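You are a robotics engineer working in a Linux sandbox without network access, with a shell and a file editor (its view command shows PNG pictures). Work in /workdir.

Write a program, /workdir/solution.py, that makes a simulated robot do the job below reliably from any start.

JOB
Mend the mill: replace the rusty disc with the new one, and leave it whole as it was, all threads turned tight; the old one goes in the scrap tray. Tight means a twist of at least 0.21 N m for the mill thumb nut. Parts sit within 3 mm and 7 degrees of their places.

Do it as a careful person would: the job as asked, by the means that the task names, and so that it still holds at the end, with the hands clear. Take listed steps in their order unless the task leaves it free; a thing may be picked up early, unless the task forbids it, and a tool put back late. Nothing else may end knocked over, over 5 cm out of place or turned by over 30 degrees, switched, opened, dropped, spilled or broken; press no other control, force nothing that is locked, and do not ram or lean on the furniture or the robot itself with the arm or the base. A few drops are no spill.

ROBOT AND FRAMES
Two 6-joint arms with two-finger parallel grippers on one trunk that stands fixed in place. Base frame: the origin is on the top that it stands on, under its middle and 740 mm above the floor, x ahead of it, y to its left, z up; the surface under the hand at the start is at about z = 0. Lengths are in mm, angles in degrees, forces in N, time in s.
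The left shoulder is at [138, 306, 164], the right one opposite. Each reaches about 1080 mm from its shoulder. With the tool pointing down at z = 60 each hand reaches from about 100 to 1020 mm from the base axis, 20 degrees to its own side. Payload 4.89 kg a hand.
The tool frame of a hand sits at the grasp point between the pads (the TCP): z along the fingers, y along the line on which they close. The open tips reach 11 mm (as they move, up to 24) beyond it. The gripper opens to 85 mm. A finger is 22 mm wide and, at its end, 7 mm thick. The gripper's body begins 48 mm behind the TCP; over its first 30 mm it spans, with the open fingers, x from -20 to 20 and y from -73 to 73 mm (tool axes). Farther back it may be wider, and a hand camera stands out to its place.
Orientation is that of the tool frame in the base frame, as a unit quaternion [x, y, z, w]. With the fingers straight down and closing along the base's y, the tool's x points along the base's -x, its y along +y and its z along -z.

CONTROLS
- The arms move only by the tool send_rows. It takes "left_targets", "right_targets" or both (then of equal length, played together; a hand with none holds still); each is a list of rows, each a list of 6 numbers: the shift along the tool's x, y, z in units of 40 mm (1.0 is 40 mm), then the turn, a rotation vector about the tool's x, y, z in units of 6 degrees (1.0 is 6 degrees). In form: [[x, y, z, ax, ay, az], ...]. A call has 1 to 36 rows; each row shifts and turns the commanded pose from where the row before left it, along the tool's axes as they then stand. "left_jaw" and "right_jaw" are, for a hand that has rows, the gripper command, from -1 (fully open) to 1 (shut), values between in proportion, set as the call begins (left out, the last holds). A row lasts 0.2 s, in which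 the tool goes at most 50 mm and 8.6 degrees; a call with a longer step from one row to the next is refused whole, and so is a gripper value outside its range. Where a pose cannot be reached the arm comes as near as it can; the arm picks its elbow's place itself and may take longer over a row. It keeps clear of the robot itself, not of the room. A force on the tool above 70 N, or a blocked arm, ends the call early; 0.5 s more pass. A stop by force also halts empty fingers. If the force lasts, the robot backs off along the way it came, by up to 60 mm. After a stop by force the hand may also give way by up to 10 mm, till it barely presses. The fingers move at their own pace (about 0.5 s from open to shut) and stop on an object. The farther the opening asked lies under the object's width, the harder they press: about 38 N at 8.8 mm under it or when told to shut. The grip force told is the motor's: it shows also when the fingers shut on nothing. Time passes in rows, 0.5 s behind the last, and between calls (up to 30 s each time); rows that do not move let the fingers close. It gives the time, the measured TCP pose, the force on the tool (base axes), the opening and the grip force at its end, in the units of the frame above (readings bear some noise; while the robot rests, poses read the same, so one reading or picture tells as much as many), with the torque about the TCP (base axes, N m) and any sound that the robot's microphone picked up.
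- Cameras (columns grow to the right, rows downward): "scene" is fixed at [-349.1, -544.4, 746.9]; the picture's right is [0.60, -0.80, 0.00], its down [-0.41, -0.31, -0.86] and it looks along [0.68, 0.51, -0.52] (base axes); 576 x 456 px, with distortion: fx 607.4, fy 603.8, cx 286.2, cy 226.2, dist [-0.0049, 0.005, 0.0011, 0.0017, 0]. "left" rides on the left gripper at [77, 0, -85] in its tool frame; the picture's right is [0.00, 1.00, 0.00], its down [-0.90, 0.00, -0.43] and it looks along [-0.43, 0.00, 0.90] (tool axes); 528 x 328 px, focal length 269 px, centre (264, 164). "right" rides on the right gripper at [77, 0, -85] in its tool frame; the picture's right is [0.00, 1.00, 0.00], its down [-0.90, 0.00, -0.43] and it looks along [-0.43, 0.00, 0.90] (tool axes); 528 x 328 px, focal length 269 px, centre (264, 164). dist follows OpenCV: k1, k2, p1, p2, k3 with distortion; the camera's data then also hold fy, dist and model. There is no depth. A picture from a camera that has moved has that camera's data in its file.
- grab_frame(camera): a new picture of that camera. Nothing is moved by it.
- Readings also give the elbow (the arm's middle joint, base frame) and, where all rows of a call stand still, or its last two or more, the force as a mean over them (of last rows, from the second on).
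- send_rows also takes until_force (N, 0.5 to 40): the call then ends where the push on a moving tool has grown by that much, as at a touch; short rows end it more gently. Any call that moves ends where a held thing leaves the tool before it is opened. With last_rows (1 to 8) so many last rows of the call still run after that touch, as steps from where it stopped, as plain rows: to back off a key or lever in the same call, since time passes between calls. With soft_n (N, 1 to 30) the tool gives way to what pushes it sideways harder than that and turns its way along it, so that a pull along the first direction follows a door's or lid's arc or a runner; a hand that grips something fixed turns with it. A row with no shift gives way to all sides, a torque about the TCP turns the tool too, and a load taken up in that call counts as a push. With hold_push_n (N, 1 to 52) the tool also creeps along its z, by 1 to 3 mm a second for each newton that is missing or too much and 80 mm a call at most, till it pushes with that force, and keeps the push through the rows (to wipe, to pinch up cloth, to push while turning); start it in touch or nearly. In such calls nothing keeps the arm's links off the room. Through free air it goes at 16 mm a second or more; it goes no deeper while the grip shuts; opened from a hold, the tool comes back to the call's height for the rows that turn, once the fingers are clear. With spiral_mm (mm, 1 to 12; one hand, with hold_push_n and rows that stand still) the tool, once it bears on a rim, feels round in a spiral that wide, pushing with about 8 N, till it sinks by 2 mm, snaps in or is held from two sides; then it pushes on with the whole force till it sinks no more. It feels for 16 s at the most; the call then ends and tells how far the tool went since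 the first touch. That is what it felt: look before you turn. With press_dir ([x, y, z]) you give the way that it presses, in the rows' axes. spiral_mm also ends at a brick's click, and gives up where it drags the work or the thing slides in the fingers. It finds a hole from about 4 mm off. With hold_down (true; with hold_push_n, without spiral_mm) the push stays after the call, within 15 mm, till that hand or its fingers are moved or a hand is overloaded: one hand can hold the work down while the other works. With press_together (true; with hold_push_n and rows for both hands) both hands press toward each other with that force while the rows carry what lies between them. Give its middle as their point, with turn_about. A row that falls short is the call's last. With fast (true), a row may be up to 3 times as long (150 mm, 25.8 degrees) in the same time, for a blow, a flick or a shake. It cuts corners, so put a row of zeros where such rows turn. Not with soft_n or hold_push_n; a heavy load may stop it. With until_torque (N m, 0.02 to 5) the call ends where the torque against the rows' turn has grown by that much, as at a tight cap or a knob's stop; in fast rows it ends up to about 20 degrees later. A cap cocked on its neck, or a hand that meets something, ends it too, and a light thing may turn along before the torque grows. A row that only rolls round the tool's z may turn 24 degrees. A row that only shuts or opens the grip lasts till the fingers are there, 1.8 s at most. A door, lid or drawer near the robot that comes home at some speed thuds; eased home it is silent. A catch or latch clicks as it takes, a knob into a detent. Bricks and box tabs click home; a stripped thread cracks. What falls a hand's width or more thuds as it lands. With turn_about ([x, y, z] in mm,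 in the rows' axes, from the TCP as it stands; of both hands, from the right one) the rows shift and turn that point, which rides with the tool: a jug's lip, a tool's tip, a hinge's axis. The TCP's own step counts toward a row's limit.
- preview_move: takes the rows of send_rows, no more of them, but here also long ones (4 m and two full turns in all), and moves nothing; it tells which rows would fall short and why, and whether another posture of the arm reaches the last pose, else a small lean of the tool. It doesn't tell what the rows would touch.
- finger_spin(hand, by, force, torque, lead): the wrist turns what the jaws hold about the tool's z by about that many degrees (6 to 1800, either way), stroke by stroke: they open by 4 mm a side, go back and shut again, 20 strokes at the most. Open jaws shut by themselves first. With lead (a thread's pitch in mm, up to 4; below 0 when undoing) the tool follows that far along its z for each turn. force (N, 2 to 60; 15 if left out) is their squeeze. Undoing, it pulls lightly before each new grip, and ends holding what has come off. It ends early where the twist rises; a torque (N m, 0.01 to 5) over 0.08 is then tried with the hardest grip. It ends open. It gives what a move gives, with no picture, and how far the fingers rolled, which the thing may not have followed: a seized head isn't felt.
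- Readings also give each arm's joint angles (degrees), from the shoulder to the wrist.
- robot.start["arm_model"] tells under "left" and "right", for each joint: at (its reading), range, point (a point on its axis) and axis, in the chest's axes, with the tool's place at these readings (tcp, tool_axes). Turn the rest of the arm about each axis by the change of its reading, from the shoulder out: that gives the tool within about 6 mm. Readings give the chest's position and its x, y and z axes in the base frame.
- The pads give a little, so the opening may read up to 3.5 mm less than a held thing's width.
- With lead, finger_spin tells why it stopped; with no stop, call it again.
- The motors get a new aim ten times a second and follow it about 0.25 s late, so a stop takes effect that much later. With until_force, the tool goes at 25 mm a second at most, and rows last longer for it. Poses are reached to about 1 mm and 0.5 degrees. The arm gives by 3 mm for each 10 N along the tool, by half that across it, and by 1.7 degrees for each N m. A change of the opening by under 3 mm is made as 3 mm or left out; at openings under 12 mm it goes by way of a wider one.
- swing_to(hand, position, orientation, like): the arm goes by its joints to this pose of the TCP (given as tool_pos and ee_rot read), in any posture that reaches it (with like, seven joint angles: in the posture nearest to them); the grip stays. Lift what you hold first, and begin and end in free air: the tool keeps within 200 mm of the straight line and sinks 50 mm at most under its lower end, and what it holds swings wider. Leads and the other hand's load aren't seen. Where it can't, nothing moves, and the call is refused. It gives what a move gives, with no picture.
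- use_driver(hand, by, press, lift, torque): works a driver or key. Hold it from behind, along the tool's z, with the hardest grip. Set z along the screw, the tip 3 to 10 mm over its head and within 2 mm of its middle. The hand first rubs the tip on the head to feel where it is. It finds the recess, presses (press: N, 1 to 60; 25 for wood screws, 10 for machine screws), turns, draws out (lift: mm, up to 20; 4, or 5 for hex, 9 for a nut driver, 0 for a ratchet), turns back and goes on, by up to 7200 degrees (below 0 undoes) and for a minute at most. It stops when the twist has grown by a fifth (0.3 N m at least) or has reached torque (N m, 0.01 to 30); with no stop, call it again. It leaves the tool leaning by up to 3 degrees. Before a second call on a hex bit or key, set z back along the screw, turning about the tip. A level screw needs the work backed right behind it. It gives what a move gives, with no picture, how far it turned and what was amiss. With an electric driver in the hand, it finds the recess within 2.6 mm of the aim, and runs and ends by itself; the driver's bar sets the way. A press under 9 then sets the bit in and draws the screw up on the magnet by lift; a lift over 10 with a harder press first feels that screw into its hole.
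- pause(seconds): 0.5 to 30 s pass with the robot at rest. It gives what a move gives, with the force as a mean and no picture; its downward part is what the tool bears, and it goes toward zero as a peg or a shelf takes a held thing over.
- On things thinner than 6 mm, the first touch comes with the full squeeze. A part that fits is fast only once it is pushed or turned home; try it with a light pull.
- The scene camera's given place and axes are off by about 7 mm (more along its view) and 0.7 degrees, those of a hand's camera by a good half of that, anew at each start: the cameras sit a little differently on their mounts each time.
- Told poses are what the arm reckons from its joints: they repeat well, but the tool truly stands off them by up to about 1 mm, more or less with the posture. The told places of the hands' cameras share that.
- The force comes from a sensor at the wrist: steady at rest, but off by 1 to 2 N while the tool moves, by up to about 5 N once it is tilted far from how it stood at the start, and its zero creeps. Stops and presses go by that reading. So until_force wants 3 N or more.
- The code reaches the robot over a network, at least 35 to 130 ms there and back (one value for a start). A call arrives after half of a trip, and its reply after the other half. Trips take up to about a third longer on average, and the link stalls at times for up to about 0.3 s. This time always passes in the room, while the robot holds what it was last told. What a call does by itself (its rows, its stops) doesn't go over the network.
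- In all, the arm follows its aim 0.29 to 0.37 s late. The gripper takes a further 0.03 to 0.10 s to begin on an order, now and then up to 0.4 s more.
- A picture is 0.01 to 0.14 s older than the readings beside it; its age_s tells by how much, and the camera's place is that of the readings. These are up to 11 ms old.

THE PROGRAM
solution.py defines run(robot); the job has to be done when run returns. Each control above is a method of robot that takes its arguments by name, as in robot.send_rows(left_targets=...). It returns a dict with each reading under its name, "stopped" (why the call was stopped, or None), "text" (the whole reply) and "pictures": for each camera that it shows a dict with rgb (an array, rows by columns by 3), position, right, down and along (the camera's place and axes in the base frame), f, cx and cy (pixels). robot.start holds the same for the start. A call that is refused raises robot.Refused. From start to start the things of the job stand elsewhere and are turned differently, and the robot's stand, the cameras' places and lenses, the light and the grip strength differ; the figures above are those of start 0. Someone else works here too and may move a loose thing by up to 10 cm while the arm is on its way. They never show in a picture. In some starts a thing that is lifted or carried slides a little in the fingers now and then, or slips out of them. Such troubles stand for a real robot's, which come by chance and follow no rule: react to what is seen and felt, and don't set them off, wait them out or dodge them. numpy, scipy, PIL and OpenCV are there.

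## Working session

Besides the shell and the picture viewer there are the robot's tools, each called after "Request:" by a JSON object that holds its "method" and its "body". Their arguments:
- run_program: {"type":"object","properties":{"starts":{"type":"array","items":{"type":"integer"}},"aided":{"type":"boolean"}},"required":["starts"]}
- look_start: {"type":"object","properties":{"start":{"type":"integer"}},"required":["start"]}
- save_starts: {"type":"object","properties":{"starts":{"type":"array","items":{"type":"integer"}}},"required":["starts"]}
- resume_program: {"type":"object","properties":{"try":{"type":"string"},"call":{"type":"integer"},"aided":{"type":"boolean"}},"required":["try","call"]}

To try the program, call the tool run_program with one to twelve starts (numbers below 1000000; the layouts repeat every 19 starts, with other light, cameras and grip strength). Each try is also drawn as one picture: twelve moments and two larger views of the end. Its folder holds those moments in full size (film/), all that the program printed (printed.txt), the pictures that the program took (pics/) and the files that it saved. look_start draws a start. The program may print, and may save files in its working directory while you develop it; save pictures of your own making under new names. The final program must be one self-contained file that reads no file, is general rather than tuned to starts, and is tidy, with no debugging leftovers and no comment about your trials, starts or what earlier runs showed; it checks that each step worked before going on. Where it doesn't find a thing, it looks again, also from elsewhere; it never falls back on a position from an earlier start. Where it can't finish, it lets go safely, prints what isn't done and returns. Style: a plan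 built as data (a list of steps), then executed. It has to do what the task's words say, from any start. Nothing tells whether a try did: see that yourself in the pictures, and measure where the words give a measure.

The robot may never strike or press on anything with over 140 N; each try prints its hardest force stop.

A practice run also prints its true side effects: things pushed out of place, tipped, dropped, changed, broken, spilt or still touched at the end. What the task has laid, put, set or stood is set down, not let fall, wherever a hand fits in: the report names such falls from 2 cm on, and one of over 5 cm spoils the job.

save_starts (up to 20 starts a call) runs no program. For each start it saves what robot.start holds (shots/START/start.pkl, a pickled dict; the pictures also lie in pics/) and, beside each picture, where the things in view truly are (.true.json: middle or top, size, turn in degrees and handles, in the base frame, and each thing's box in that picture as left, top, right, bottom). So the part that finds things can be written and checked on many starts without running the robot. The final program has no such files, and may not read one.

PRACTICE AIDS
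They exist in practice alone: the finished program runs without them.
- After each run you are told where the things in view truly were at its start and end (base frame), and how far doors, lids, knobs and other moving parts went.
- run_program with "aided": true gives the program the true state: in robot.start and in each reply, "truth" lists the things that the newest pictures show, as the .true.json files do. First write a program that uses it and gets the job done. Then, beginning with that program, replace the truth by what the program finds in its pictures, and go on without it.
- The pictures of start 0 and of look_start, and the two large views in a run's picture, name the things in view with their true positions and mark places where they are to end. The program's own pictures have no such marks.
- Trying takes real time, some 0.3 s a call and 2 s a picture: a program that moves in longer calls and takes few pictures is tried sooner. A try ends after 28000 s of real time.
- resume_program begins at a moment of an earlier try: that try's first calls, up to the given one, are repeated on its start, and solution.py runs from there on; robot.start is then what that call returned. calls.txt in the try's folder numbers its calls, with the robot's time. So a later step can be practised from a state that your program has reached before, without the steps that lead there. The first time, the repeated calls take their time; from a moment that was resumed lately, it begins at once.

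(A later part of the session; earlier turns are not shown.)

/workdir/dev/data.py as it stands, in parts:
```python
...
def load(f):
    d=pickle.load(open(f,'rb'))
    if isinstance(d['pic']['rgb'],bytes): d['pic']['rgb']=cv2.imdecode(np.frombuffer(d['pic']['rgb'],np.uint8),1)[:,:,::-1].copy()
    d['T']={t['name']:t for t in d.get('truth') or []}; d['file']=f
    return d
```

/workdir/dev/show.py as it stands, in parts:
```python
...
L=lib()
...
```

```bash
cd /workdir && ls; ls runs | tail -30; cat dev/data.py dev/cal.py dev/loc.py dev/show.py dev/zoom.py dev/kin.py; cat runs/018_start1/log.txt | cut -c1-190 | head -150
```

```text
dev
pics
runs
shots
solution.py
src
start0
v
013_start0
014_start0
015_start0
015_start12
015_start13
015_start14
015_start15
015_start2
015_start3
015_start4
015_start7
015_start9
016_start12
016_start13
016_start14
016_start4
017_start0
017_start12
018_start1
018_start10
018_start11
018_start13
018_start14
018_start2
018_start3
018_start4
018_start5
018_start6
018_start7
018_start9
import pickle,glob,cv2,numpy as np,sys
def lib():
    g={'__name__':'lib'}; import types; m=types.ModuleType('lib'); sys.modules['lib']=m
    exec(''.join(open(f).read() for f in sorted(glob.glob('/workdir/src/*.py')))+open('/workdir/dev/log.py').read(),m.__dict__); return m
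def load(f):
    d=pickle.load(open(f,'rb'))
    if isinstance(d['pic']['rgb'],bytes): d['pic']['rgb']=cv2.imdecode(np.frombuffer(d['pic']['rgb'],np.uint8),1)[:,:,::-1].copy()
    d['T']={t['name']:t for t in d.get('truth') or []}; d['file']=f
    return d
from data import *
import time
L=lib(); out={}
for run in sorted(glob.glob('/workdir/runs/01[78]_start*')):
    D=[load(f'{run}/p{i:03d}.pkl') for i in range(1,7)]
    t=time.time()
    true=L.true_place('hopper',D[2]['T']).pos*[1,1,0]
    P=[L.Picture(d['pic'],np.zeros(6)) for d in D]
    fs=[L.locate(p,L.MILL,L.vec(*p.position[:2])+[60,0,0],380) for p in P[:2]]
    m,q=max(fs,key=lambda f:f[1]); t1=time.time()
    mount,mill,res=L.calibrate(P[2:],m.turned_near(0,360))
    print(run[-8:],[(np.round(f[0].pos-true)[:2].tolist(),round(f[0].turn),round(f[1],2)) for f in fs],np.round(mount,2),np.round(mill.pos-true,2)[:2],round(mill.turn,1),round(res,2),'t %.1f %.1f'%(t1-t,time.time()-t1))
    out[run]=(mount,mill.pos,mill.turn)
pickle.dump(out,open('/workdir/v/cal.pkl','wb'))
from show import *
C=pickle.load(open('/workdir/v/cal.pkl','rb'))
PARTS={p.name:p for p in (L.NUT,L.CRANK,L.HOPPER,L.AUGER,L.RUNNER,L.OLD_DISC,L.NEW_DISC,L.TRAY)}
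rng=np.random.default_rng(0); S={}; bad=[]; neg={}
only=sys.argv[1:] or list(PARTS)
for run,(mount,mp,mt) in C.items():
    for f in sorted(glob.glob(run+'/p*.pkl')):
        d=load(f)
        if d['held'] or d['who'][2] not in('_see','let_go'): continue
        P=L.Picture(d['pic'],mount)
        for n in only:
            p=PARTS[n]; pl=L.true_place(n,d['T']) if L.NAMES[n] in d['T'] else None
            if pl is not None and pl.pos[2]<10:
                u=P.project(pl.pos+min(p.height,100)*L.UP); dist=np.linalg.norm(pl.pos+p.height*L.UP-P.position)
                if not(170<u[0]<360 and 50<u[1]<190) or dist>450 or n=='rusty disc': continue
                e,q=L.locate(P,p,pl.pos+L.vec(*rng.uniform(-70,70,2)),110)
                err=np.r_[(e.pos-pl.pos)[:2],L.nearest(e.turn-pl.turn,0,p.period)]
                S.setdefault((n,'near' if dist<230 else 'far'),[]).append(np.r_[np.linalg.norm(err[:2]),abs(err[2]),q])
                if np.linalg.norm(err[:2])>(1.6 if dist<230 else 4) or (dist<230 and abs(err[2])>5): bad.append(overlay(d,P,p,e,'%s %s %.2f'%(n,np.round(err,1),q)))
            elif d['who'][2]=='_see' and rng.random()<.25:
                e,q=L.locate(P,p,L.vec(*d['pos'][:2]),150); neg.setdefault(n,[]).append(q)
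for k,v in sorted(S.items()):
    v=np.array(v); print(k,len(v),'xy',np.round(np.percentile(v[:,0],[50,90,100]),1),'turn',np.round(np.percentile(v[:,1],[50,90,100]),1),'q',np.round(np.percentile(v[:,2],[0,10,50]),2))
for k,v in neg.items(): print('neg',k,len(v),np.round(np.sort(v)[-4:],2))
print(len(bad))
if bad: sheet(bad[:12],3,scale=.5)
from data import *
L=lib()
def overlay(d,P,part,place,text=''):
    im=cv2.resize(d['pic']['rgb'][:,:,::-1],None,fx=2,fy=2,interpolation=cv2.INTER_CUBIC)
    if part is not None:
        for u in P.project(place.pos+part.looks.edges[:,:3]@L.about_z(place.turn).T): cv2.circle(im,(int(u[0]*2+1),int(u[1]*2+1)),1,(255,0,255),-1)
    cv2.putText(im,d['file'][-24:]+' '+text,(5,20),0,.6,(0,255,255),2); return im
def sheet(ims,cols,name='/workdir/v/a.png',scale=1):
    while len(ims)%cols: ims.append(ims[0]*0)
    cv2.imwrite(name,cv2.resize(np.vstack([np.hstack(ims[i:i+cols]) for i in range(0,len(ims),cols)]),None,fx=scale,fy=scale,interpolation=cv2.INTER_AREA))
if __name__=='__main__':
    sheet([overlay(load('/workdir/runs/'+f+'.pkl'),None,None,None) for f in sys.argv[2:]],int(sys.argv[1]),scale=.5)
from show import *
C=pickle.load(open('/workdir/v/cal.pkl','rb'))
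PARTS={p.name:p for p in (L.NUT,L.CRANK,L.HOPPER,L.AUGER,L.RUNNER,L.OLD_DISC,L.NEW_DISC,L.TRAY)}
ims=[]
for n,idx,R in (('auger',54,40),('thumb nut',72,40),('crank',66,90),('new disc',42,80)):
  for run in ('018_start1','018_start7','018_start11','018_start14','018_start6'):
    run='/workdir/runs/'+run; step={'auger':'put on the auger','thumb nut':'screw the thumb nut tight','crank':'put on the crank','new disc':'put on the new disc'}[n]
    d=[d for d in (load(f'{run}/p{i:03d}.pkl') for i in range(idx-2,idx+2)) if d['step']==step and d['who'][2]=='_see'][-1]
    P=L.Picture(d['pic'],C[run][0]); p=PARTS[n]; pl=L.true_place(n,d['T']); e,q=L.locate(P,p,pl.pos,20)
    print(n,np.round(L.about_z(-np.degrees(np.arctan2(-d['rot'][0,1],d['rot'][1,1])))@(e.pos-pl.pos),1)[:2],round(L.nearest(e.turn-pl.turn,0,p.period),1),end='; ')
    c=P.project(e.pos+(min(p.height,18) if n!='auger' else 70)*L.UP+(L.about_z(e.turn)@[0,-35,0] if n=='crank' else 0)); k=160/R
    M=np.array([[k,0,160-k*c[0]],[0,k,160-k*c[1]]]); im=cv2.warpAffine(d['pic']['rgb'][:,:,::-1],M,(320,320),flags=cv2.INTER_CUBIC); im=(255*(im/255.)**.7).astype(np.uint8)
    for u in P.project(e.pos+p.looks.edges[:,:3]@L.about_z(e.turn).T): cv2.circle(im,(int(round((u[0]-c[0])*k+160)),int(round((u[1]-c[1])*k+160))),1,(255,0,255),-1)
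    ims.append(im)
  print()
sheet(ims,5)
import pickle,numpy as np,json
from scipy.spatial.transform import Rotation as Rot
from scipy.optimize import least_squares
from xlib import *
S=pickle.load(open('/workdir/shots/0/start.pkl','rb'))
def fk(q,h='left'):
    m=S['arm_model'][h]; R=np.eye(3); t=np.zeros(3); pts=[]
    for i in range(7):
        a=A(m['axis'][i]); p=A(m['point'][i]); pts.append(R@p+t+[0,0,164])
        if i==2: continue
        Ri=Rot.from_rotvec(unit(a)*np.radians(q[i]-m['at'][i])).as_matrix()
        t=R@(p-Ri@p)+t; R=R@Ri
    return R@A(m['tcp'])+t+[0,0,164], R@A(m['tool_axes']).T, pts
def ik(p,R,q0,h='left'):
    def f(q):
        pp,RR,_=fk(np.r_[q[:2],0,q[2:]],h)
        return np.r_[pp-p,100*Rot.from_matrix(RR.T@R).as_rotvec()]
    r=least_squares(f,np.delete(q0,2)); q=np.r_[r.x[:2],0,r.x[2:]]
    return q,np.linalg.norm(r.fun)
def lean(az,th): return rz(az-180)@ry(-th)@DOWN
MILLS=sorted({tuple([x for x in json.load(open(f'/workdir/shots/{i}/pics/000_scene.true.json'))['things'] if x['name']=='corn hopper'][0]['centre'][:2]) for i in range(19)})
if __name__=='__main__':
    print(lean(90,33))
    print(MILLS)
    for az in (90,60,-90):
        for m in MILLS+[(220,140),(420,-110)]:
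            o=[]
            for z in (70,215):
                q,e=ik(A([*m,z]),lean(az,33),[30,-8,0,120,112,90,30+az-180 if az>0 else 120]); o.append((np.round(q).astype(int).tolist(),round(e,1)))
            print(az,m,o)
    for i in range(19):
        s=pickle.load(open(f'/workdir/shots/{i}/start.pkl','rb'))
        T={x['name']:x for x in json.load(open(f'/workdir/shots/{i}/pics/000_scene.true.json'))['things']}
        m=A(T['corn hopper']['centre'][:2]); L=T['corn mill leaflet']; a=np.radians(L['yaw']); ex=A([np.cos(a),np.sin(a)]); ey=A([-ex[1],ex[0]]); c=A(L['centre'][:2])-m
        p=s['pictures']['left']; P=A(s['left_tool_pos']); R=Rot.from_quat(s['left_ee_rot']).as_matrix()
        print(i,m,'leaf left corners',np.round(c-210*ex-96*ey),np.round(c-210*ex+96*ey),'disc',A(T['new disc']['centre'][:2])-m,{k:v for k,v in p.items() if k in('f','cx','cy','dist')},np.round(R.T@(p['position']-P),1),np.round(R.T@p['along'],3), s['left_ee_rot'],s['left_joint angles'][-1])
   # STEP clear the right arm away
1 t2 send<follow<move [548.1, -117.1, 480.4] yaw -0.0 tilt 0.0 F [-0.1, -0.3, -0.4] T -0.02 w 85.3  
2 t5 send<follow<move [479.9, -480.8, 480.2] yaw -10.1 tilt 0.4 F [0.4, 0.2, 0.1] T 0.01 w 85.3  
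3 t8 send<follow<move [330.0, -800.4, 480.3] yaw -55.0 tilt 0.1 F [0.0, 0.0, 0.2] T 0.0 w 85.3  
4 t11 send<follow<move [60.0, -880.1, 479.8] yaw -90.2 tilt 0.4 F [0.5, 0.1, -0.2] T -0.01 w 85.3  
   # STEP find the mill and free spots
5 t13 send<follow<move [329.8, 250.3, 429.9] yaw -0.2 tilt 14.9 F [-0.2, 0.0, 1.0] T 0.01 w 85.3  
6 t14 send<look<survey [330.1, 250.3, 429.8] yaw -0.2 tilt 15.1 F [0.2, 0.0, 0.0] T 0.01 w 85.3  
7 PIC p001 ['look', 'survey'] 
8 t17 send<follow<move [330.8, -149.7, 429.3] yaw 0.2 tilt 15.1 F [-0.4, -1.0, 1.1] T -0.03 w 85.3  
9 t18 send<look<survey [330.8, -149.6, 429.3] yaw 0.2 tilt 14.9 F [-0.7, -0.5, 1.1] T -0.01 w 85.3  
10 PIC p002 ['look', 'survey'] 
11 t21 send<follow<move [270.6, 40.1, 299.5] yaw 0.2 tilt 0.4 F [-0.1, -0.9, 0.2] T 0.01 w 85.3  
12 t22 send<look<_find_mill [270.4, 40.0, 299.5] yaw 0.2 tilt 0.3 F [-0.4, -0.4, 0.5] T 0.02 w 85.3  
13 PIC p003 ['look', '_find_mill'] 
14 t25 send<follow<move [270.5, 39.9, 258.9] yaw 90.2 tilt 0.1 F [0.4, -0.3, 0.1] T 0.03 w 85.3  
15 t26 send<follow<move [270.7, 39.8, 224.9] yaw 90.0 tilt 0.1 F [0.1, -1.0, 0.1] T 0.02 w 85.3  
16 t27 send<look<_find_mill [270.5, 39.9, 224.9] yaw 90.0 tilt 0.1 F [0.1, -0.8, 0.3] T 0.03 w 85.3  
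17 PIC p004 ['look', '_find_mill'] 
18 t29 send<follow<move [270.4, 40.2, 259.8] yaw 90.0 tilt 0.2 F [-0.3, 0.1, 0.0] T 0.0 w 85.3  
19 t35 send<follow<move [270.4, 40.1, 259.6] yaw -90.1 tilt 0.1 F [0.2, -0.9, 0.5] T 0.02 w 85.3  
20 t36 send<follow<move [270.4, 39.9, 224.8] yaw -90.0 tilt 0.1 F [0.0, -1.0, 0.5] T 0.02 w 85.3  
21 t37 send<look<_find_mill [270.4, 40.0, 224.9] yaw -90.0 tilt 0.3 F [-0.3, -0.9, 0.4] T 0.02 w 85.3  
22 PIC p005 ['look', '_find_mill'] 
23 t38 send<follow<move [270.4, 39.9, 260.2] yaw -90.0 tilt 0.3 F [-0.4, -1.0, -0.6] T -0.01 w 85.3  
24 t42 send<follow<move [299.2, 40.2, 279.9] yaw -0.0 tilt 20.0 F [-0.8, -0.5, 0.8] T -0.01 w 85.3  
25 t43 send<look<_find_mill [299.2, 40.2, 279.9] yaw -0.1 tilt 20.0 F [-0.4, -0.8, 0.8] T -0.03 w 85.3  
26 PIC p006 ['look', '_find_mill'] 
27 t45 send<follow<move [269.7, -59.9, 429.9] yaw -0.0 tilt 10.1 F [-0.4, -0.6, -0.1] T -0.01 w 85.3  
28 t46 send<look<survey [269.9, -59.8, 429.8] yaw -0.1 tilt 10.1 F [-0.4, -0.2, 0.3] T -0.01 w 85.3  
29 PIC p007 ['look', 'survey'] 
30 t49 send<follow<move [439.0, 190.2, 430.8] yaw -0.1 tilt 10.2 F [0.3, -1.2, 0.7] T 0.0 w 85.3  
31 t50 send<look<survey [438.9, 189.8, 430.7] yaw -0.1 tilt 10.1 F [-0.1, -1.3, 0.3] T -0.02 w 85.3  
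32 PIC p008 ['look', 'survey'] 
33 t52 send<follow<move [439.1, 420.1, 430.3] yaw -0.1 tilt 10.1 F [0.0, -0.6, 0.4] T 0.01 w 85.3  
34 t53 send<look<survey [439.2, 419.8, 430.3] yaw -0.1 tilt 10.1 F [0.0, -0.7, 0.3] T 0.01 w 85.3  
35 PIC p009 ['look', 'survey'] 
   # STEP take off the thumb nut
36 t57 send<follow<move [270.9, 40.4, 258.5] yaw 0.1 tilt 0.4 F [0.1, -0.4, 0.7] T 0.03 w 85.3  
37 t62 send<follow<move [271.4, 39.9, 259.0] yaw -157.4 tilt 0.4 F [-0.4, -0.3, 0.2] T 0.01 w 85.3  
38 t63 send<follow<move [270.6, 39.7, 214.3] yaw -157.4 tilt 0.2 F [-0.2, -0.7, 0.4] T 0.04 w 85.3  
39 t65 send<jaws<take [270.7, 39.8, 214.3] yaw -157.4 tilt 0.2 F [0.3, -0.4, 0.5] T 0.04 w 55.1  
40 t67 send<follow<feel [270.8, 39.7, 187.4] yaw -157.4 tilt 0.2 F [-0.5, -0.5, 0.6] T 0.01 w 55.1  
41 t68 send<follow<move [270.8, 39.7, 187.4] yaw -157.4 tilt 0.2 F [-0.3, -1.0, 0.3] T 0.01 w 55.1  
42 t69 send<follow<move [270.4, 40.7, 188.5] yaw -157.4 tilt 0.2 F [-0.7, -0.3, -0.1] T 0.02 w 55.1  
43 t70 send<follow<move [269.6, 39.5, 187.7] yaw -157.4 tilt 0.3 F [-0.3, -0.5, -0.2] T 0.02 w 55.1  
44 t72 send<jaws<take [269.7, 39.5, 188.1] yaw -157.3 tilt 0.3 F [0.4, -0.4, 0.4] T 0.07 w 28.9  
45 t73 send<look<take [269.7, 39.5, 188.1] yaw -157.3 tilt 0.3 F [1.0, 0.0, -0.7] T 0.12 w 28.9  
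46 PIC p010 ['look', 'take'] HELD thumb nut off(tool-level) [-0.5 -0.3 -0.1] turn -0.2 tilt 0
47 t76 send<roll<unscrew [269.7, 39.1, 188.8] yaw 112.4 tilt 0.4 F [1.0, -3.8, -0.6] T -0.02 w 28.9  
48 t77 send<jaws<unscrew [269.4, 39.6, 188.9] yaw 112.6 tilt 0.3 F [0.3, -0.2, -0.4] T 0.0 w 41.6  
49 t81 send<roll<unscrew [269.3, 39.7, 188.4] yaw -157.6 tilt 0.2 F [0.2, -0.2, -0.5] T 0.01 w 41.6  
50 t82 send<follow<move [270.1, 40.0, 189.0] yaw -157.5 tilt 0.2 F [-0.1, -0.4, 0.0] T 0.0 w 41.6  
51 t83 send<jaws<unscrew [270.2, 39.5, 189.2] yaw -157.5 tilt 0.3 F [0.7, -2.9, 0.5] T 0.01 w 28.9  
52 t86 send<roll<unscrew [269.9, 38.6, 190.4] yaw 112.6 tilt 0.3 F [-2.0, -4.0, -0.7] T -0.03 w 28.9  
53 t88 send<jaws<unscrew [269.9, 38.6, 190.4] yaw 112.8 tilt 0.3 F [-0.5, -0.2, -0.1] T 0.0 w 42.1  
54 t91 send<roll<unscrew [270.0, 39.8, 190.0] yaw -157.6 tilt 0.2 F [-0.6, -1.1, 1.1] T 0.02 w 42.1  
55 t92 send<follow<move [270.0, 39.8, 190.0] yaw -157.6 tilt 0.2 F [0.1, -1.0, 0.8] T 0.02 w 42.1  
56 t94 send<jaws<unscrew [270.1, 39.6, 190.3] yaw -157.6 tilt 0.2 F [0.4, -2.1, 1.6] T 0.01 w 28.9  
57 t97 send<roll<unscrew [269.8, 38.8, 191.1] yaw 112.3 tilt 0.3 F [-2.3, -3.6, 0.3] T -0.03 w 28.9  
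58 t99 send<jaws<unscrew [269.9, 38.8, 191.1] yaw 112.6 tilt 0.3 F [-0.7, -0.3, 0.2] T 0.0 w 42.1  
59 t102 send<roll<unscrew [269.9, 40.1, 191.5] yaw -157.5 tilt 0.2 F [-0.4, -0.2, -0.4] T 0.01 w 42.1  
60 t103 send<follow<move [269.9, 40.1, 191.5] yaw -157.5 tilt 0.2 F [-0.5, -0.4, -0.4] T 0.01 w 42.1  
61 t104 send<jaws<unscrew [270.0, 39.7, 191.8] yaw -157.5 tilt 0.2 F [1.8, -4.5, 0.2] T -0.01 w 28.9  
62 t108 send<roll<unscrew [269.8, 38.8, 192.8] yaw 112.6 tilt 0.2 F [-2.1, -4.7, 0.6] T -0.02 w 28.9  
63 t110 send<jaws<unscrew [269.8, 38.8, 192.8] yaw 112.7 tilt 0.4 F [-0.6, -0.9, 0.3] T 0.01 w 42.1  
64 t113 send<roll<unscrew [270.2, 39.9, 192.0] yaw -157.4 tilt 0.3 F [-0.1, -0.6, 0.5] T 0.01 w 42.1  
65 t114 send<follow<move [270.2, 39.9, 192.0] yaw -157.3 tilt 0.3 F [-0.4, -0.6, -0.1] T 0.0 w 42.1  
66 t115 send<jaws<unscrew [270.4, 39.6, 192.3] yaw -157.4 tilt 0.3 F [0.3, -2.3, 1.0] T -0.02 w 28.9  
67 t118 send<roll<unscrew [269.7, 38.4, 193.3] yaw 112.6 tilt 0.3 F [-2.2, -4.1, 1.1] T -0.03 w 28.9  
68 t120 send<jaws<unscrew [269.8, 38.4, 193.3] yaw 112.8 tilt 0.3 F [-0.6, -0.5, 0.0] T 0.0 w 42.1  
69 t124 send<roll<unscrew [270.3, 39.6, 193.2] yaw -157.7 tilt 0.1 F [-0.6, -0.3, 0.4] T 0.01 w 42.1  
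70 t125 send<follow<move [270.4, 39.7, 193.2] yaw -157.7 tilt 0.0 F [-0.7, -0.8, 0.0] T 0.02 w 42.1  
71 t126 send<jaws<unscrew [270.4, 39.5, 193.4] yaw -157.7 tilt 0.0 F [-0.6, -1.9, 0.5] T 0.01 w 28.9  
72 t129 send<roll<unscrew [269.8, 38.3, 194.2] yaw 112.6 tilt 0.3 F [-0.4, -6.0, -0.7] T 0.0 w 28.9  
73 t130 send<follow<feel [269.9, 38.4, 194.2] yaw 113.0 tilt 0.3 F [1.4, -4.1, 0.3] T 0.0 w 28.9 stopped in row 2 (left hand): the force on the tool changed by as much as was asked; the comm
74 t132 send<jaws<unscrew [269.9, 38.3, 194.1] yaw 113.1 tilt 0.3 F [0.2, -0.2, 0.3] T 0.03 w 42.1  
75 t135 send<roll<unscrew [269.9, 40.1, 193.9] yaw -157.7 tilt 0.3 F [0.0, -0.6, 0.0] T 0.02 w 42.1  
76 t136 send<follow<move [269.9, 40.1, 193.9] yaw -157.6 tilt 0.3 F [0.0, -0.5, 0.3] T 0.03 w 42.1  
77 t138 send<jaws<unscrew [269.9, 39.3, 194.4] yaw -157.6 tilt 0.3 F [0.7, -3.0, 0.4] T 0.02 w 28.9  
78 t141 send<roll<unscrew [269.6, 38.6, 195.2] yaw 112.4 tilt 0.3 F [-2.5, -4.9, 0.0] T -0.01 w 28.9  
79 t142 send<follow<feel [269.6, 38.6, 195.2] yaw 112.8 tilt 0.4 F [1.0, -4.2, -1.2] T -0.02 w 28.9 stopped in row 3 (left hand): the force on the tool changed by as much as was asked; the c
80 t144 send<jaws<unscrew [269.1, 39.8, 195.1] yaw 112.4 tilt 0.4 F [-0.4, -1.0, 0.0] T 0.01 w 42.1  
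81 t147 send<roll<unscrew [269.8, 39.7, 195.0] yaw -157.4 tilt 0.2 F [-0.5, -0.4, 0.1] T 0.02 w 42.1  
82 t148 send<follow<move [269.8, 39.7, 195.0] yaw -157.3 tilt 0.2 F [-0.3, -0.5, 0.0] T 0.02 w 42.1  
83 t149 send<jaws<unscrew [269.9, 39.4, 195.2] yaw -157.3 tilt 0.3 F [0.7, -3.4, 2.6] T 0.02 w 28.9  
84 t152 send<roll<unscrew [269.7, 39.0, 195.8] yaw 112.4 tilt 0.2 F [-1.4, -5.5, 0.0] T -0.02 w 28.9  
85 t154 send<follow<feel [269.7, 39.0, 195.8] yaw 112.8 tilt 0.2 F [-0.1, -0.9, -0.4] T 0.01 w 28.9 stopped in row 3 (left hand): the force on the tool changed by as much as was asked; the c
86 t155 send<jaws<unscrew [269.4, 39.5, 196.0] yaw 112.8 tilt 0.3 F [-0.6, -0.7, 0.0] T 0.01 w 42.1  
87 t158 send<roll<unscrew [269.7, 39.6, 195.7] yaw -157.6 tilt 0.0 F [-0.5, -0.2, 0.4] T 0.01 w 42.1  
88 t160 send<follow<move [269.7, 39.6, 195.8] yaw -157.6 tilt 0.0 F [-0.6, -0.2, -0.1] T 0.02 w 42.1  
89 t162 send<jaws<unscrew [269.8, 39.2, 196.0] yaw -157.6 tilt 0.1 F [0.9, -3.9, 0.2] T 0.01 w 28.9  
90 t165 send<roll<unscrew [269.6, 39.4, 196.8] yaw 112.7 tilt 0.4 F [-0.1, -3.8, 0.0] T 0.02 w 28.9  
91 t166 send<follow<feel [269.6, 39.6, 202.9] yaw 112.4 tilt 0.4 F [0.7, -1.3, -1.2] T 0.01 w 28.9  
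92 t168 send<follow<feel [269.5, 39.7, 215.8] yaw 112.4 tilt 0.4 F [-0.9, -0.1, -0.5] T 0.0 w 28.9  
93 t169 send<follow<move [269.5, 39.7, 226.7] yaw 112.4 tilt 0.4 F [0.1, -0.4, -1.5] T 0.02 w 28.9  
94 t170 send<look<lift [269.4, 39.8, 226.6] yaw 112.4 tilt 0.4 F [0.0, -0.4, -1.6] T 0.01 w 28.9  
95 PIC p011 ['look', 'lift'] HELD thumb nut off(tool-level) [ 0.9 -1.  -0.6] turn 1.1 tilt 1
96 t174 send<follow<move [340.2, 621.3, 226.8] yaw 112.4 tilt 0.2 F [-0.1, -0.8, -0.4] T 0.0 w 28.9  
97 t176 send<follow<move [339.7, 620.0, 61.3] yaw 112.4 tilt 0.0 F [0.0, -0.3, 0.1] T 0.01 w 28.9  
98 t177 send<look<set_down [339.6, 620.0, 61.3] yaw 112.4 tilt 0.2 F [0.2, -0.1, 0.2] T 0.01 w 28.9  
99 PIC p012 ['look', 'set_down'] HELD thumb nut off(tool-level) [ 0.2  0.6 -0.3] turn 1.1 tilt 0
100 t181 send<follow<feel [340.8, 620.7, 26.9] yaw 112.4 tilt 0.0 F [-0.1, -1.0, 0.1] T 0.01 w 28.9 stopped in row 14 (left hand): the force on the tool changed by as much as was asked; the 
101 t182 send<follow<move [340.7, 620.6, 26.9] yaw 112.4 tilt 0.2 F [0.3, -1.1, -0.4] T 0.01 w 28.9  
102 t183 send<jaws<let_go [340.7, 620.5, 27.4] yaw 112.4 tilt 0.2 F [0.1, -1.0, -0.3] T 0.02 w 54.8  
103 t184 send<follow<move [340.6, 620.5, 63.8] yaw 112.4 tilt 0.0 F [-0.2, -0.4, -0.7] T 0.0 w 54.8  
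104 t185 send<look<let_go [340.7, 620.6, 63.7] yaw 112.4 tilt 0.2 F [0.1, 0.0, -0.6] T 0.0 w 54.8  
105 PIC p013 ['look', 'let_go'] 
   # STEP take off the crank
106 t187 send<follow<move [340.0, 620.2, 260.5] yaw 112.4 tilt 0.0 F [-0.3, -1.0, -0.1] T 0.02 w 54.8  
107 t192 send<follow<move [269.6, 39.9, 259.2] yaw 89.8 tilt 0.1 F [-0.4, 0.2, 0.1] T 0.01 w 54.8  
108 t193 send<follow<move [270.6, 40.2, 230.8] yaw 90.0 tilt 0.1 F [0.0, -0.9, 0.0] T 0.02 w 54.8  
109 t194 send<jaws<take [270.6, 40.1, 231.0] yaw 90.0 tilt 0.1 F [-0.2, -0.8, 0.2] T 0.02 w 54.8  
110 t198 send<follow<feel [270.8, 39.8, 170.3] yaw 89.8 tilt 0.1 F [0.0, -0.5, 0.2] T 0.03 w 54.8  
111 t199 send<follow<move [270.8, 39.8, 170.4] yaw 89.8 tilt 0.1 F [0.1, -0.1, 0.3] T 0.03 w 54.8  
112 t200 send<follow<move [269.7, 40.3, 171.2] yaw 89.8 tilt 0.1 F [-0.2, -1.2, 0.0] T 0.02 w 54.8  
113 t201 send<jaws<take [269.9, 40.2, 171.3] yaw 89.8 tilt 0.1 F [0.3, -0.9, -0.1] T 0.02 w 28.9  
114 t202 send<look<take [269.9, 40.2, 171.3] yaw 89.8 tilt 0.1 F [0.4, -0.8, 0.4] T 0.02 w 28.9  
115 PIC p014 ['look', 'take'] HELD crank off(tool-level) [-0.4 -0.1 -0.3] turn 0.2 tilt 0
116 t205 send<follow<feel [269.6, 40.5, 216.9] yaw 89.8 tilt 0.1 F [0.5, -0.4, -1.1] T 0.0 w 28.9  
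117 t206 send<follow<move [269.4, 40.7, 227.8] yaw 89.8 tilt 0.1 F [-0.3, -0.5, -1.0] T 0.0 w 28.9  
118 t207 send<look<lift [269.4, 40.7, 227.8] yaw 89.8 tilt 0.1 F [0.2, -0.3, -1.4] T 0.0 w 28.9  
119 PIC p015 ['look', 'lift'] HELD crank off(tool-level) [ 0.1 -0.6 -0.8] turn 0.2 tilt 0
120 t209 send<follow<move [369.0, 160.7, 227.7] yaw 89.8 tilt 0.1 F [-0.5, -0.2, -1.2] T 0.02 w 28.9  
121 t211 send<follow<move [370.1, 161.1, 61.9] yaw 90.4 tilt 0.2 F [0.2, -0.2, -0.2] T 0.02 w 28.9  
122 t212 send<look<set_down [370.1, 161.1, 61.9] yaw 90.4 tilt 0.2 F [0.3, -0.3, -0.2] T 0.03 w 28.9  
123 PIC p016 ['look', 'set_down'] HELD crank off(tool-level) [-0.3  0.1 -0.9] turn -0.4 tilt 0
124 t216 send<follow<feel [370.5, 160.7, 27.3] yaw 90.4 tilt 0.2 F [0.1, -0.2, 1.0] T 0.04 w 28.9 stopped in row 14 (left hand): the force on the tool changed by as much as was asked; the co
125 t217 send<follow<move [370.4, 160.8, 28.1] yaw 90.4 tilt 0.2 F [0.0, -0.3, 0.4] T 0.03 w 28.9  
126 t218 send<jaws<let_go [370.5, 160.7, 28.1] yaw 89.9 tilt 0.2 F [0.0, -0.6, 0.8] T 0.03 w 55.1  
127 t219 send<follow<move [370.2, 160.8, 98.1] yaw 89.9 tilt 0.1 F [-0.1, -0.2, -1.3] T 0.0 w 55.1  
128 t220 send<look<let_go [370.4, 160.8, 98.2] yaw 89.9 tilt 0.2 F [0.3, -0.3, -1.0] T 0.0 w 55.1  
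129 PIC p017 ['look', 'let_go'] 
   # STEP take off the hopper
130 t222 send<follow<move [369.7, 160.3, 259.8] yaw 89.9 tilt 0.2 F [-0.4, -0.7, -0.4] T 0.01 w 55.1  
131 t224 send<follow<move [269.4, 109.2, 259.7] yaw 89.9 tilt 0.3 F [0.6, 0.2, 0.1] T 0.01 w 55.1  
132 t225 send<follow<move [269.7, 109.2, 212.7] yaw 89.9 tilt 0.1 F [0.1, -0.1, 0.4] T 0.02 w 55.1  
133 t227 send<jaws<take [269.6, 109.2, 212.7] yaw 90.4 tilt 0.2 F [0.2, -0.7, 0.6] T 0.02 w 35.1  
134 t232 send<follow<feel [270.0, 108.8, 138.9] yaw 90.4 tilt 0.2 F [0.5, -0.2, 0.4] T 0.01 w 35.1  
135 t232 send<follow<move [270.0, 108.8, 138.9] yaw 90.4 tilt 0.2 F [0.4, -0.1, 0.3] T 0.0 w 35.1  
136 t234 send<follow<move [270.3, 109.9, 138.4] yaw 90.1 tilt 0.3 F [0.3, 0.0, 0.4] T 0.03 w 35.1  
137 t235 send<jaws<take [270.2, 109.9, 138.3] yaw 90.1 tilt 0.1 F [0.7, -0.3, 0.6] T 0.06 w 8.1  
138 t236 send<look<take [270.2, 109.9, 138.3] yaw 90.1 tilt 0.1 F [0.8, 0.3, 0.4] T 0.04 w 8.1  
139 PIC p018 ['look', 'take'] HELD hopper off(tool-level) [-0.4 -0.7  0.7] turn -0.1 tilt 0
140 t243 send<follow<feel [270.2, 110.5, 290.7] yaw 90.1 tilt 0.1 F [-0.3, 0.3, -3.1] T 0.0 w 8.1  
141 t244 send<follow<move [270.5, 110.0, 300.3] yaw 90.1 tilt 0.1 F [-0.3, -0.4, -3.2] T 0.02 w 8.1  
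142 t245 send<look<lift [270.5, 109.9, 300.3] yaw 90.1 tilt 0.1 F [-0.3, -0.3, -3.0] T 0.01 w 8.1  
143 PIC p019 ['look', 'lift'] HELD hopper off(tool-level) [-0.4 -0.4 -0.3] turn -0.1 tilt 0
144 t249 send<follow<move [489.2, 509.2, 299.6] yaw 90.0 tilt 0.2 F [-0.4, -0.9, -3.3] T 0.02 w 8.1  
145 t251 send<follow<move [490.0, 509.0, 134.4] yaw 90.0 tilt 0.0 F [0.1, -1.0, -2.6] T 0.01 w 8.1  
```

View /workdir/start0/pics/000_scene.png

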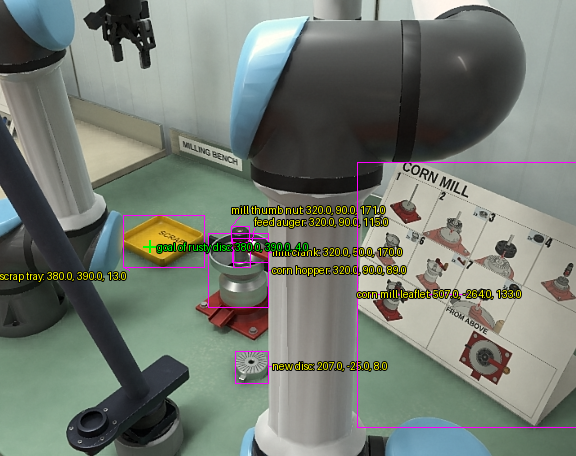

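```bash
cd /workdir/dev && python show.py 3 018_start2/p001 018_start2/p002 018_start2/p003 018_start2/p007 018_start2/p008 018_start2/p009 018_start4/p001 018_start4/p002 018_start4/p003 018_start4/p007 018_start4/p008 018_start4/p009; cat rect.py; python - <<'E'
import json,numpy as np
for i in range(19):
    T={x['name']:x for x in json.load(open(f'/workdir/shots/{i}/pics/000_scene.true.json'))['things']}
    m=np.array(T['corn hopper']['centre'][:2]); L=T['corn mill leaflet']
    print(i,m,'disc',T['new disc']['centre'][:2],T['new disc']['yaw'],'tray',np.array(T['scrap tray']['centre'][:2])-m,T['scrap tray']['yaw'],'leaf',np.array(L['centre'][:2])-m,L['yaw'],L['size'],[k for k in T if k not in ('corn hopper','corn mill leaflet','new disc','scrap tray','mill thumb nut','mill crank','feed auger')])
E
```

```text
from data import *
L=lib()
run='/workdir/runs/018_start7'
D=[load(f) for f in sorted(glob.glob(run+'/p*.pkl'))]
def rect(d,name,z,R):
    P=L.Picture(d['pic']); pl=L.true_place(name,d['T']); g=np.linspace(-R,R,400); X,Y=np.meshgrid(g,-g)
    pts=np.dstack([X,Y,0*X+z])@L.about_z(pl.turn).T+pl.pos
    im=cv2.remap(d['pic']['rgb'][:,:,::-1],P.project(pts).astype(np.float32),None,cv2.INTER_CUBIC)
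    im=(255*(im/255.)**.7).astype(np.uint8)
    for k in range(-int(R//5)*5,int(R)+1,5):
        u=int(200+k*200/R); cv2.line(im,(u,0),(u,12 if k%10==0 else 6),(0,255,255)); cv2.line(im,(0,u),(12 if k%10==0 else 6,u),(0,255,255))
    cv2.putText(im,f'{name} z{z} R{R}',(20,390),0,.5,(0,255,255)); return im
def last(step): return [d for d in D if d['step']==step and d['who'][2]=='_see'][-1]
ims=[rect(last('screw the thumb nut tight'),'thumb nut',18,25),rect(last('put on the crank'),'crank',18,25),rect(last('put on the crank'),'crank',18,100),rect(last('put on the crank'),'crank',52,100),
rect(last('put on the hopper'),'hopper',100,90),rect(last('put on the auger'),'auger',75,25),rect(last('put on the runner'),'runner',16,40),rect(last('put on the runner'),'runner',25,25),
rect(last('put on the new disc'),'new disc',16,45),rect(last('put the rusty disc in the scrap tray'),'scrap tray',25,100),rect(D[3],'thumb nut',18,25),rect(D[4],'hopper',100,90)]
cv2.imwrite('/workdir/v/a.png',np.vstack([np.hstack(ims[i:i+4]) for i in (0,4,8)]))
0 [320.  90.] disc [207.0, -25.0] -167.0 tray [ 60. 300.] -90.0 leaf [ 187. -354.] -102.0 [420.0, 193.0, 265.0] ['scrap']
1 [270.  40.] disc [244.0, -193.0] -52.0 tray [ 60. 300.] -90.0 leaf [ 281. -221.] -96.0 [420.0, 193.0, 265.0] ['scrap']Traceback (most recent call last):
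  File "<stdin>", line 5, in <module>
KeyError: 'scrap tray'
```

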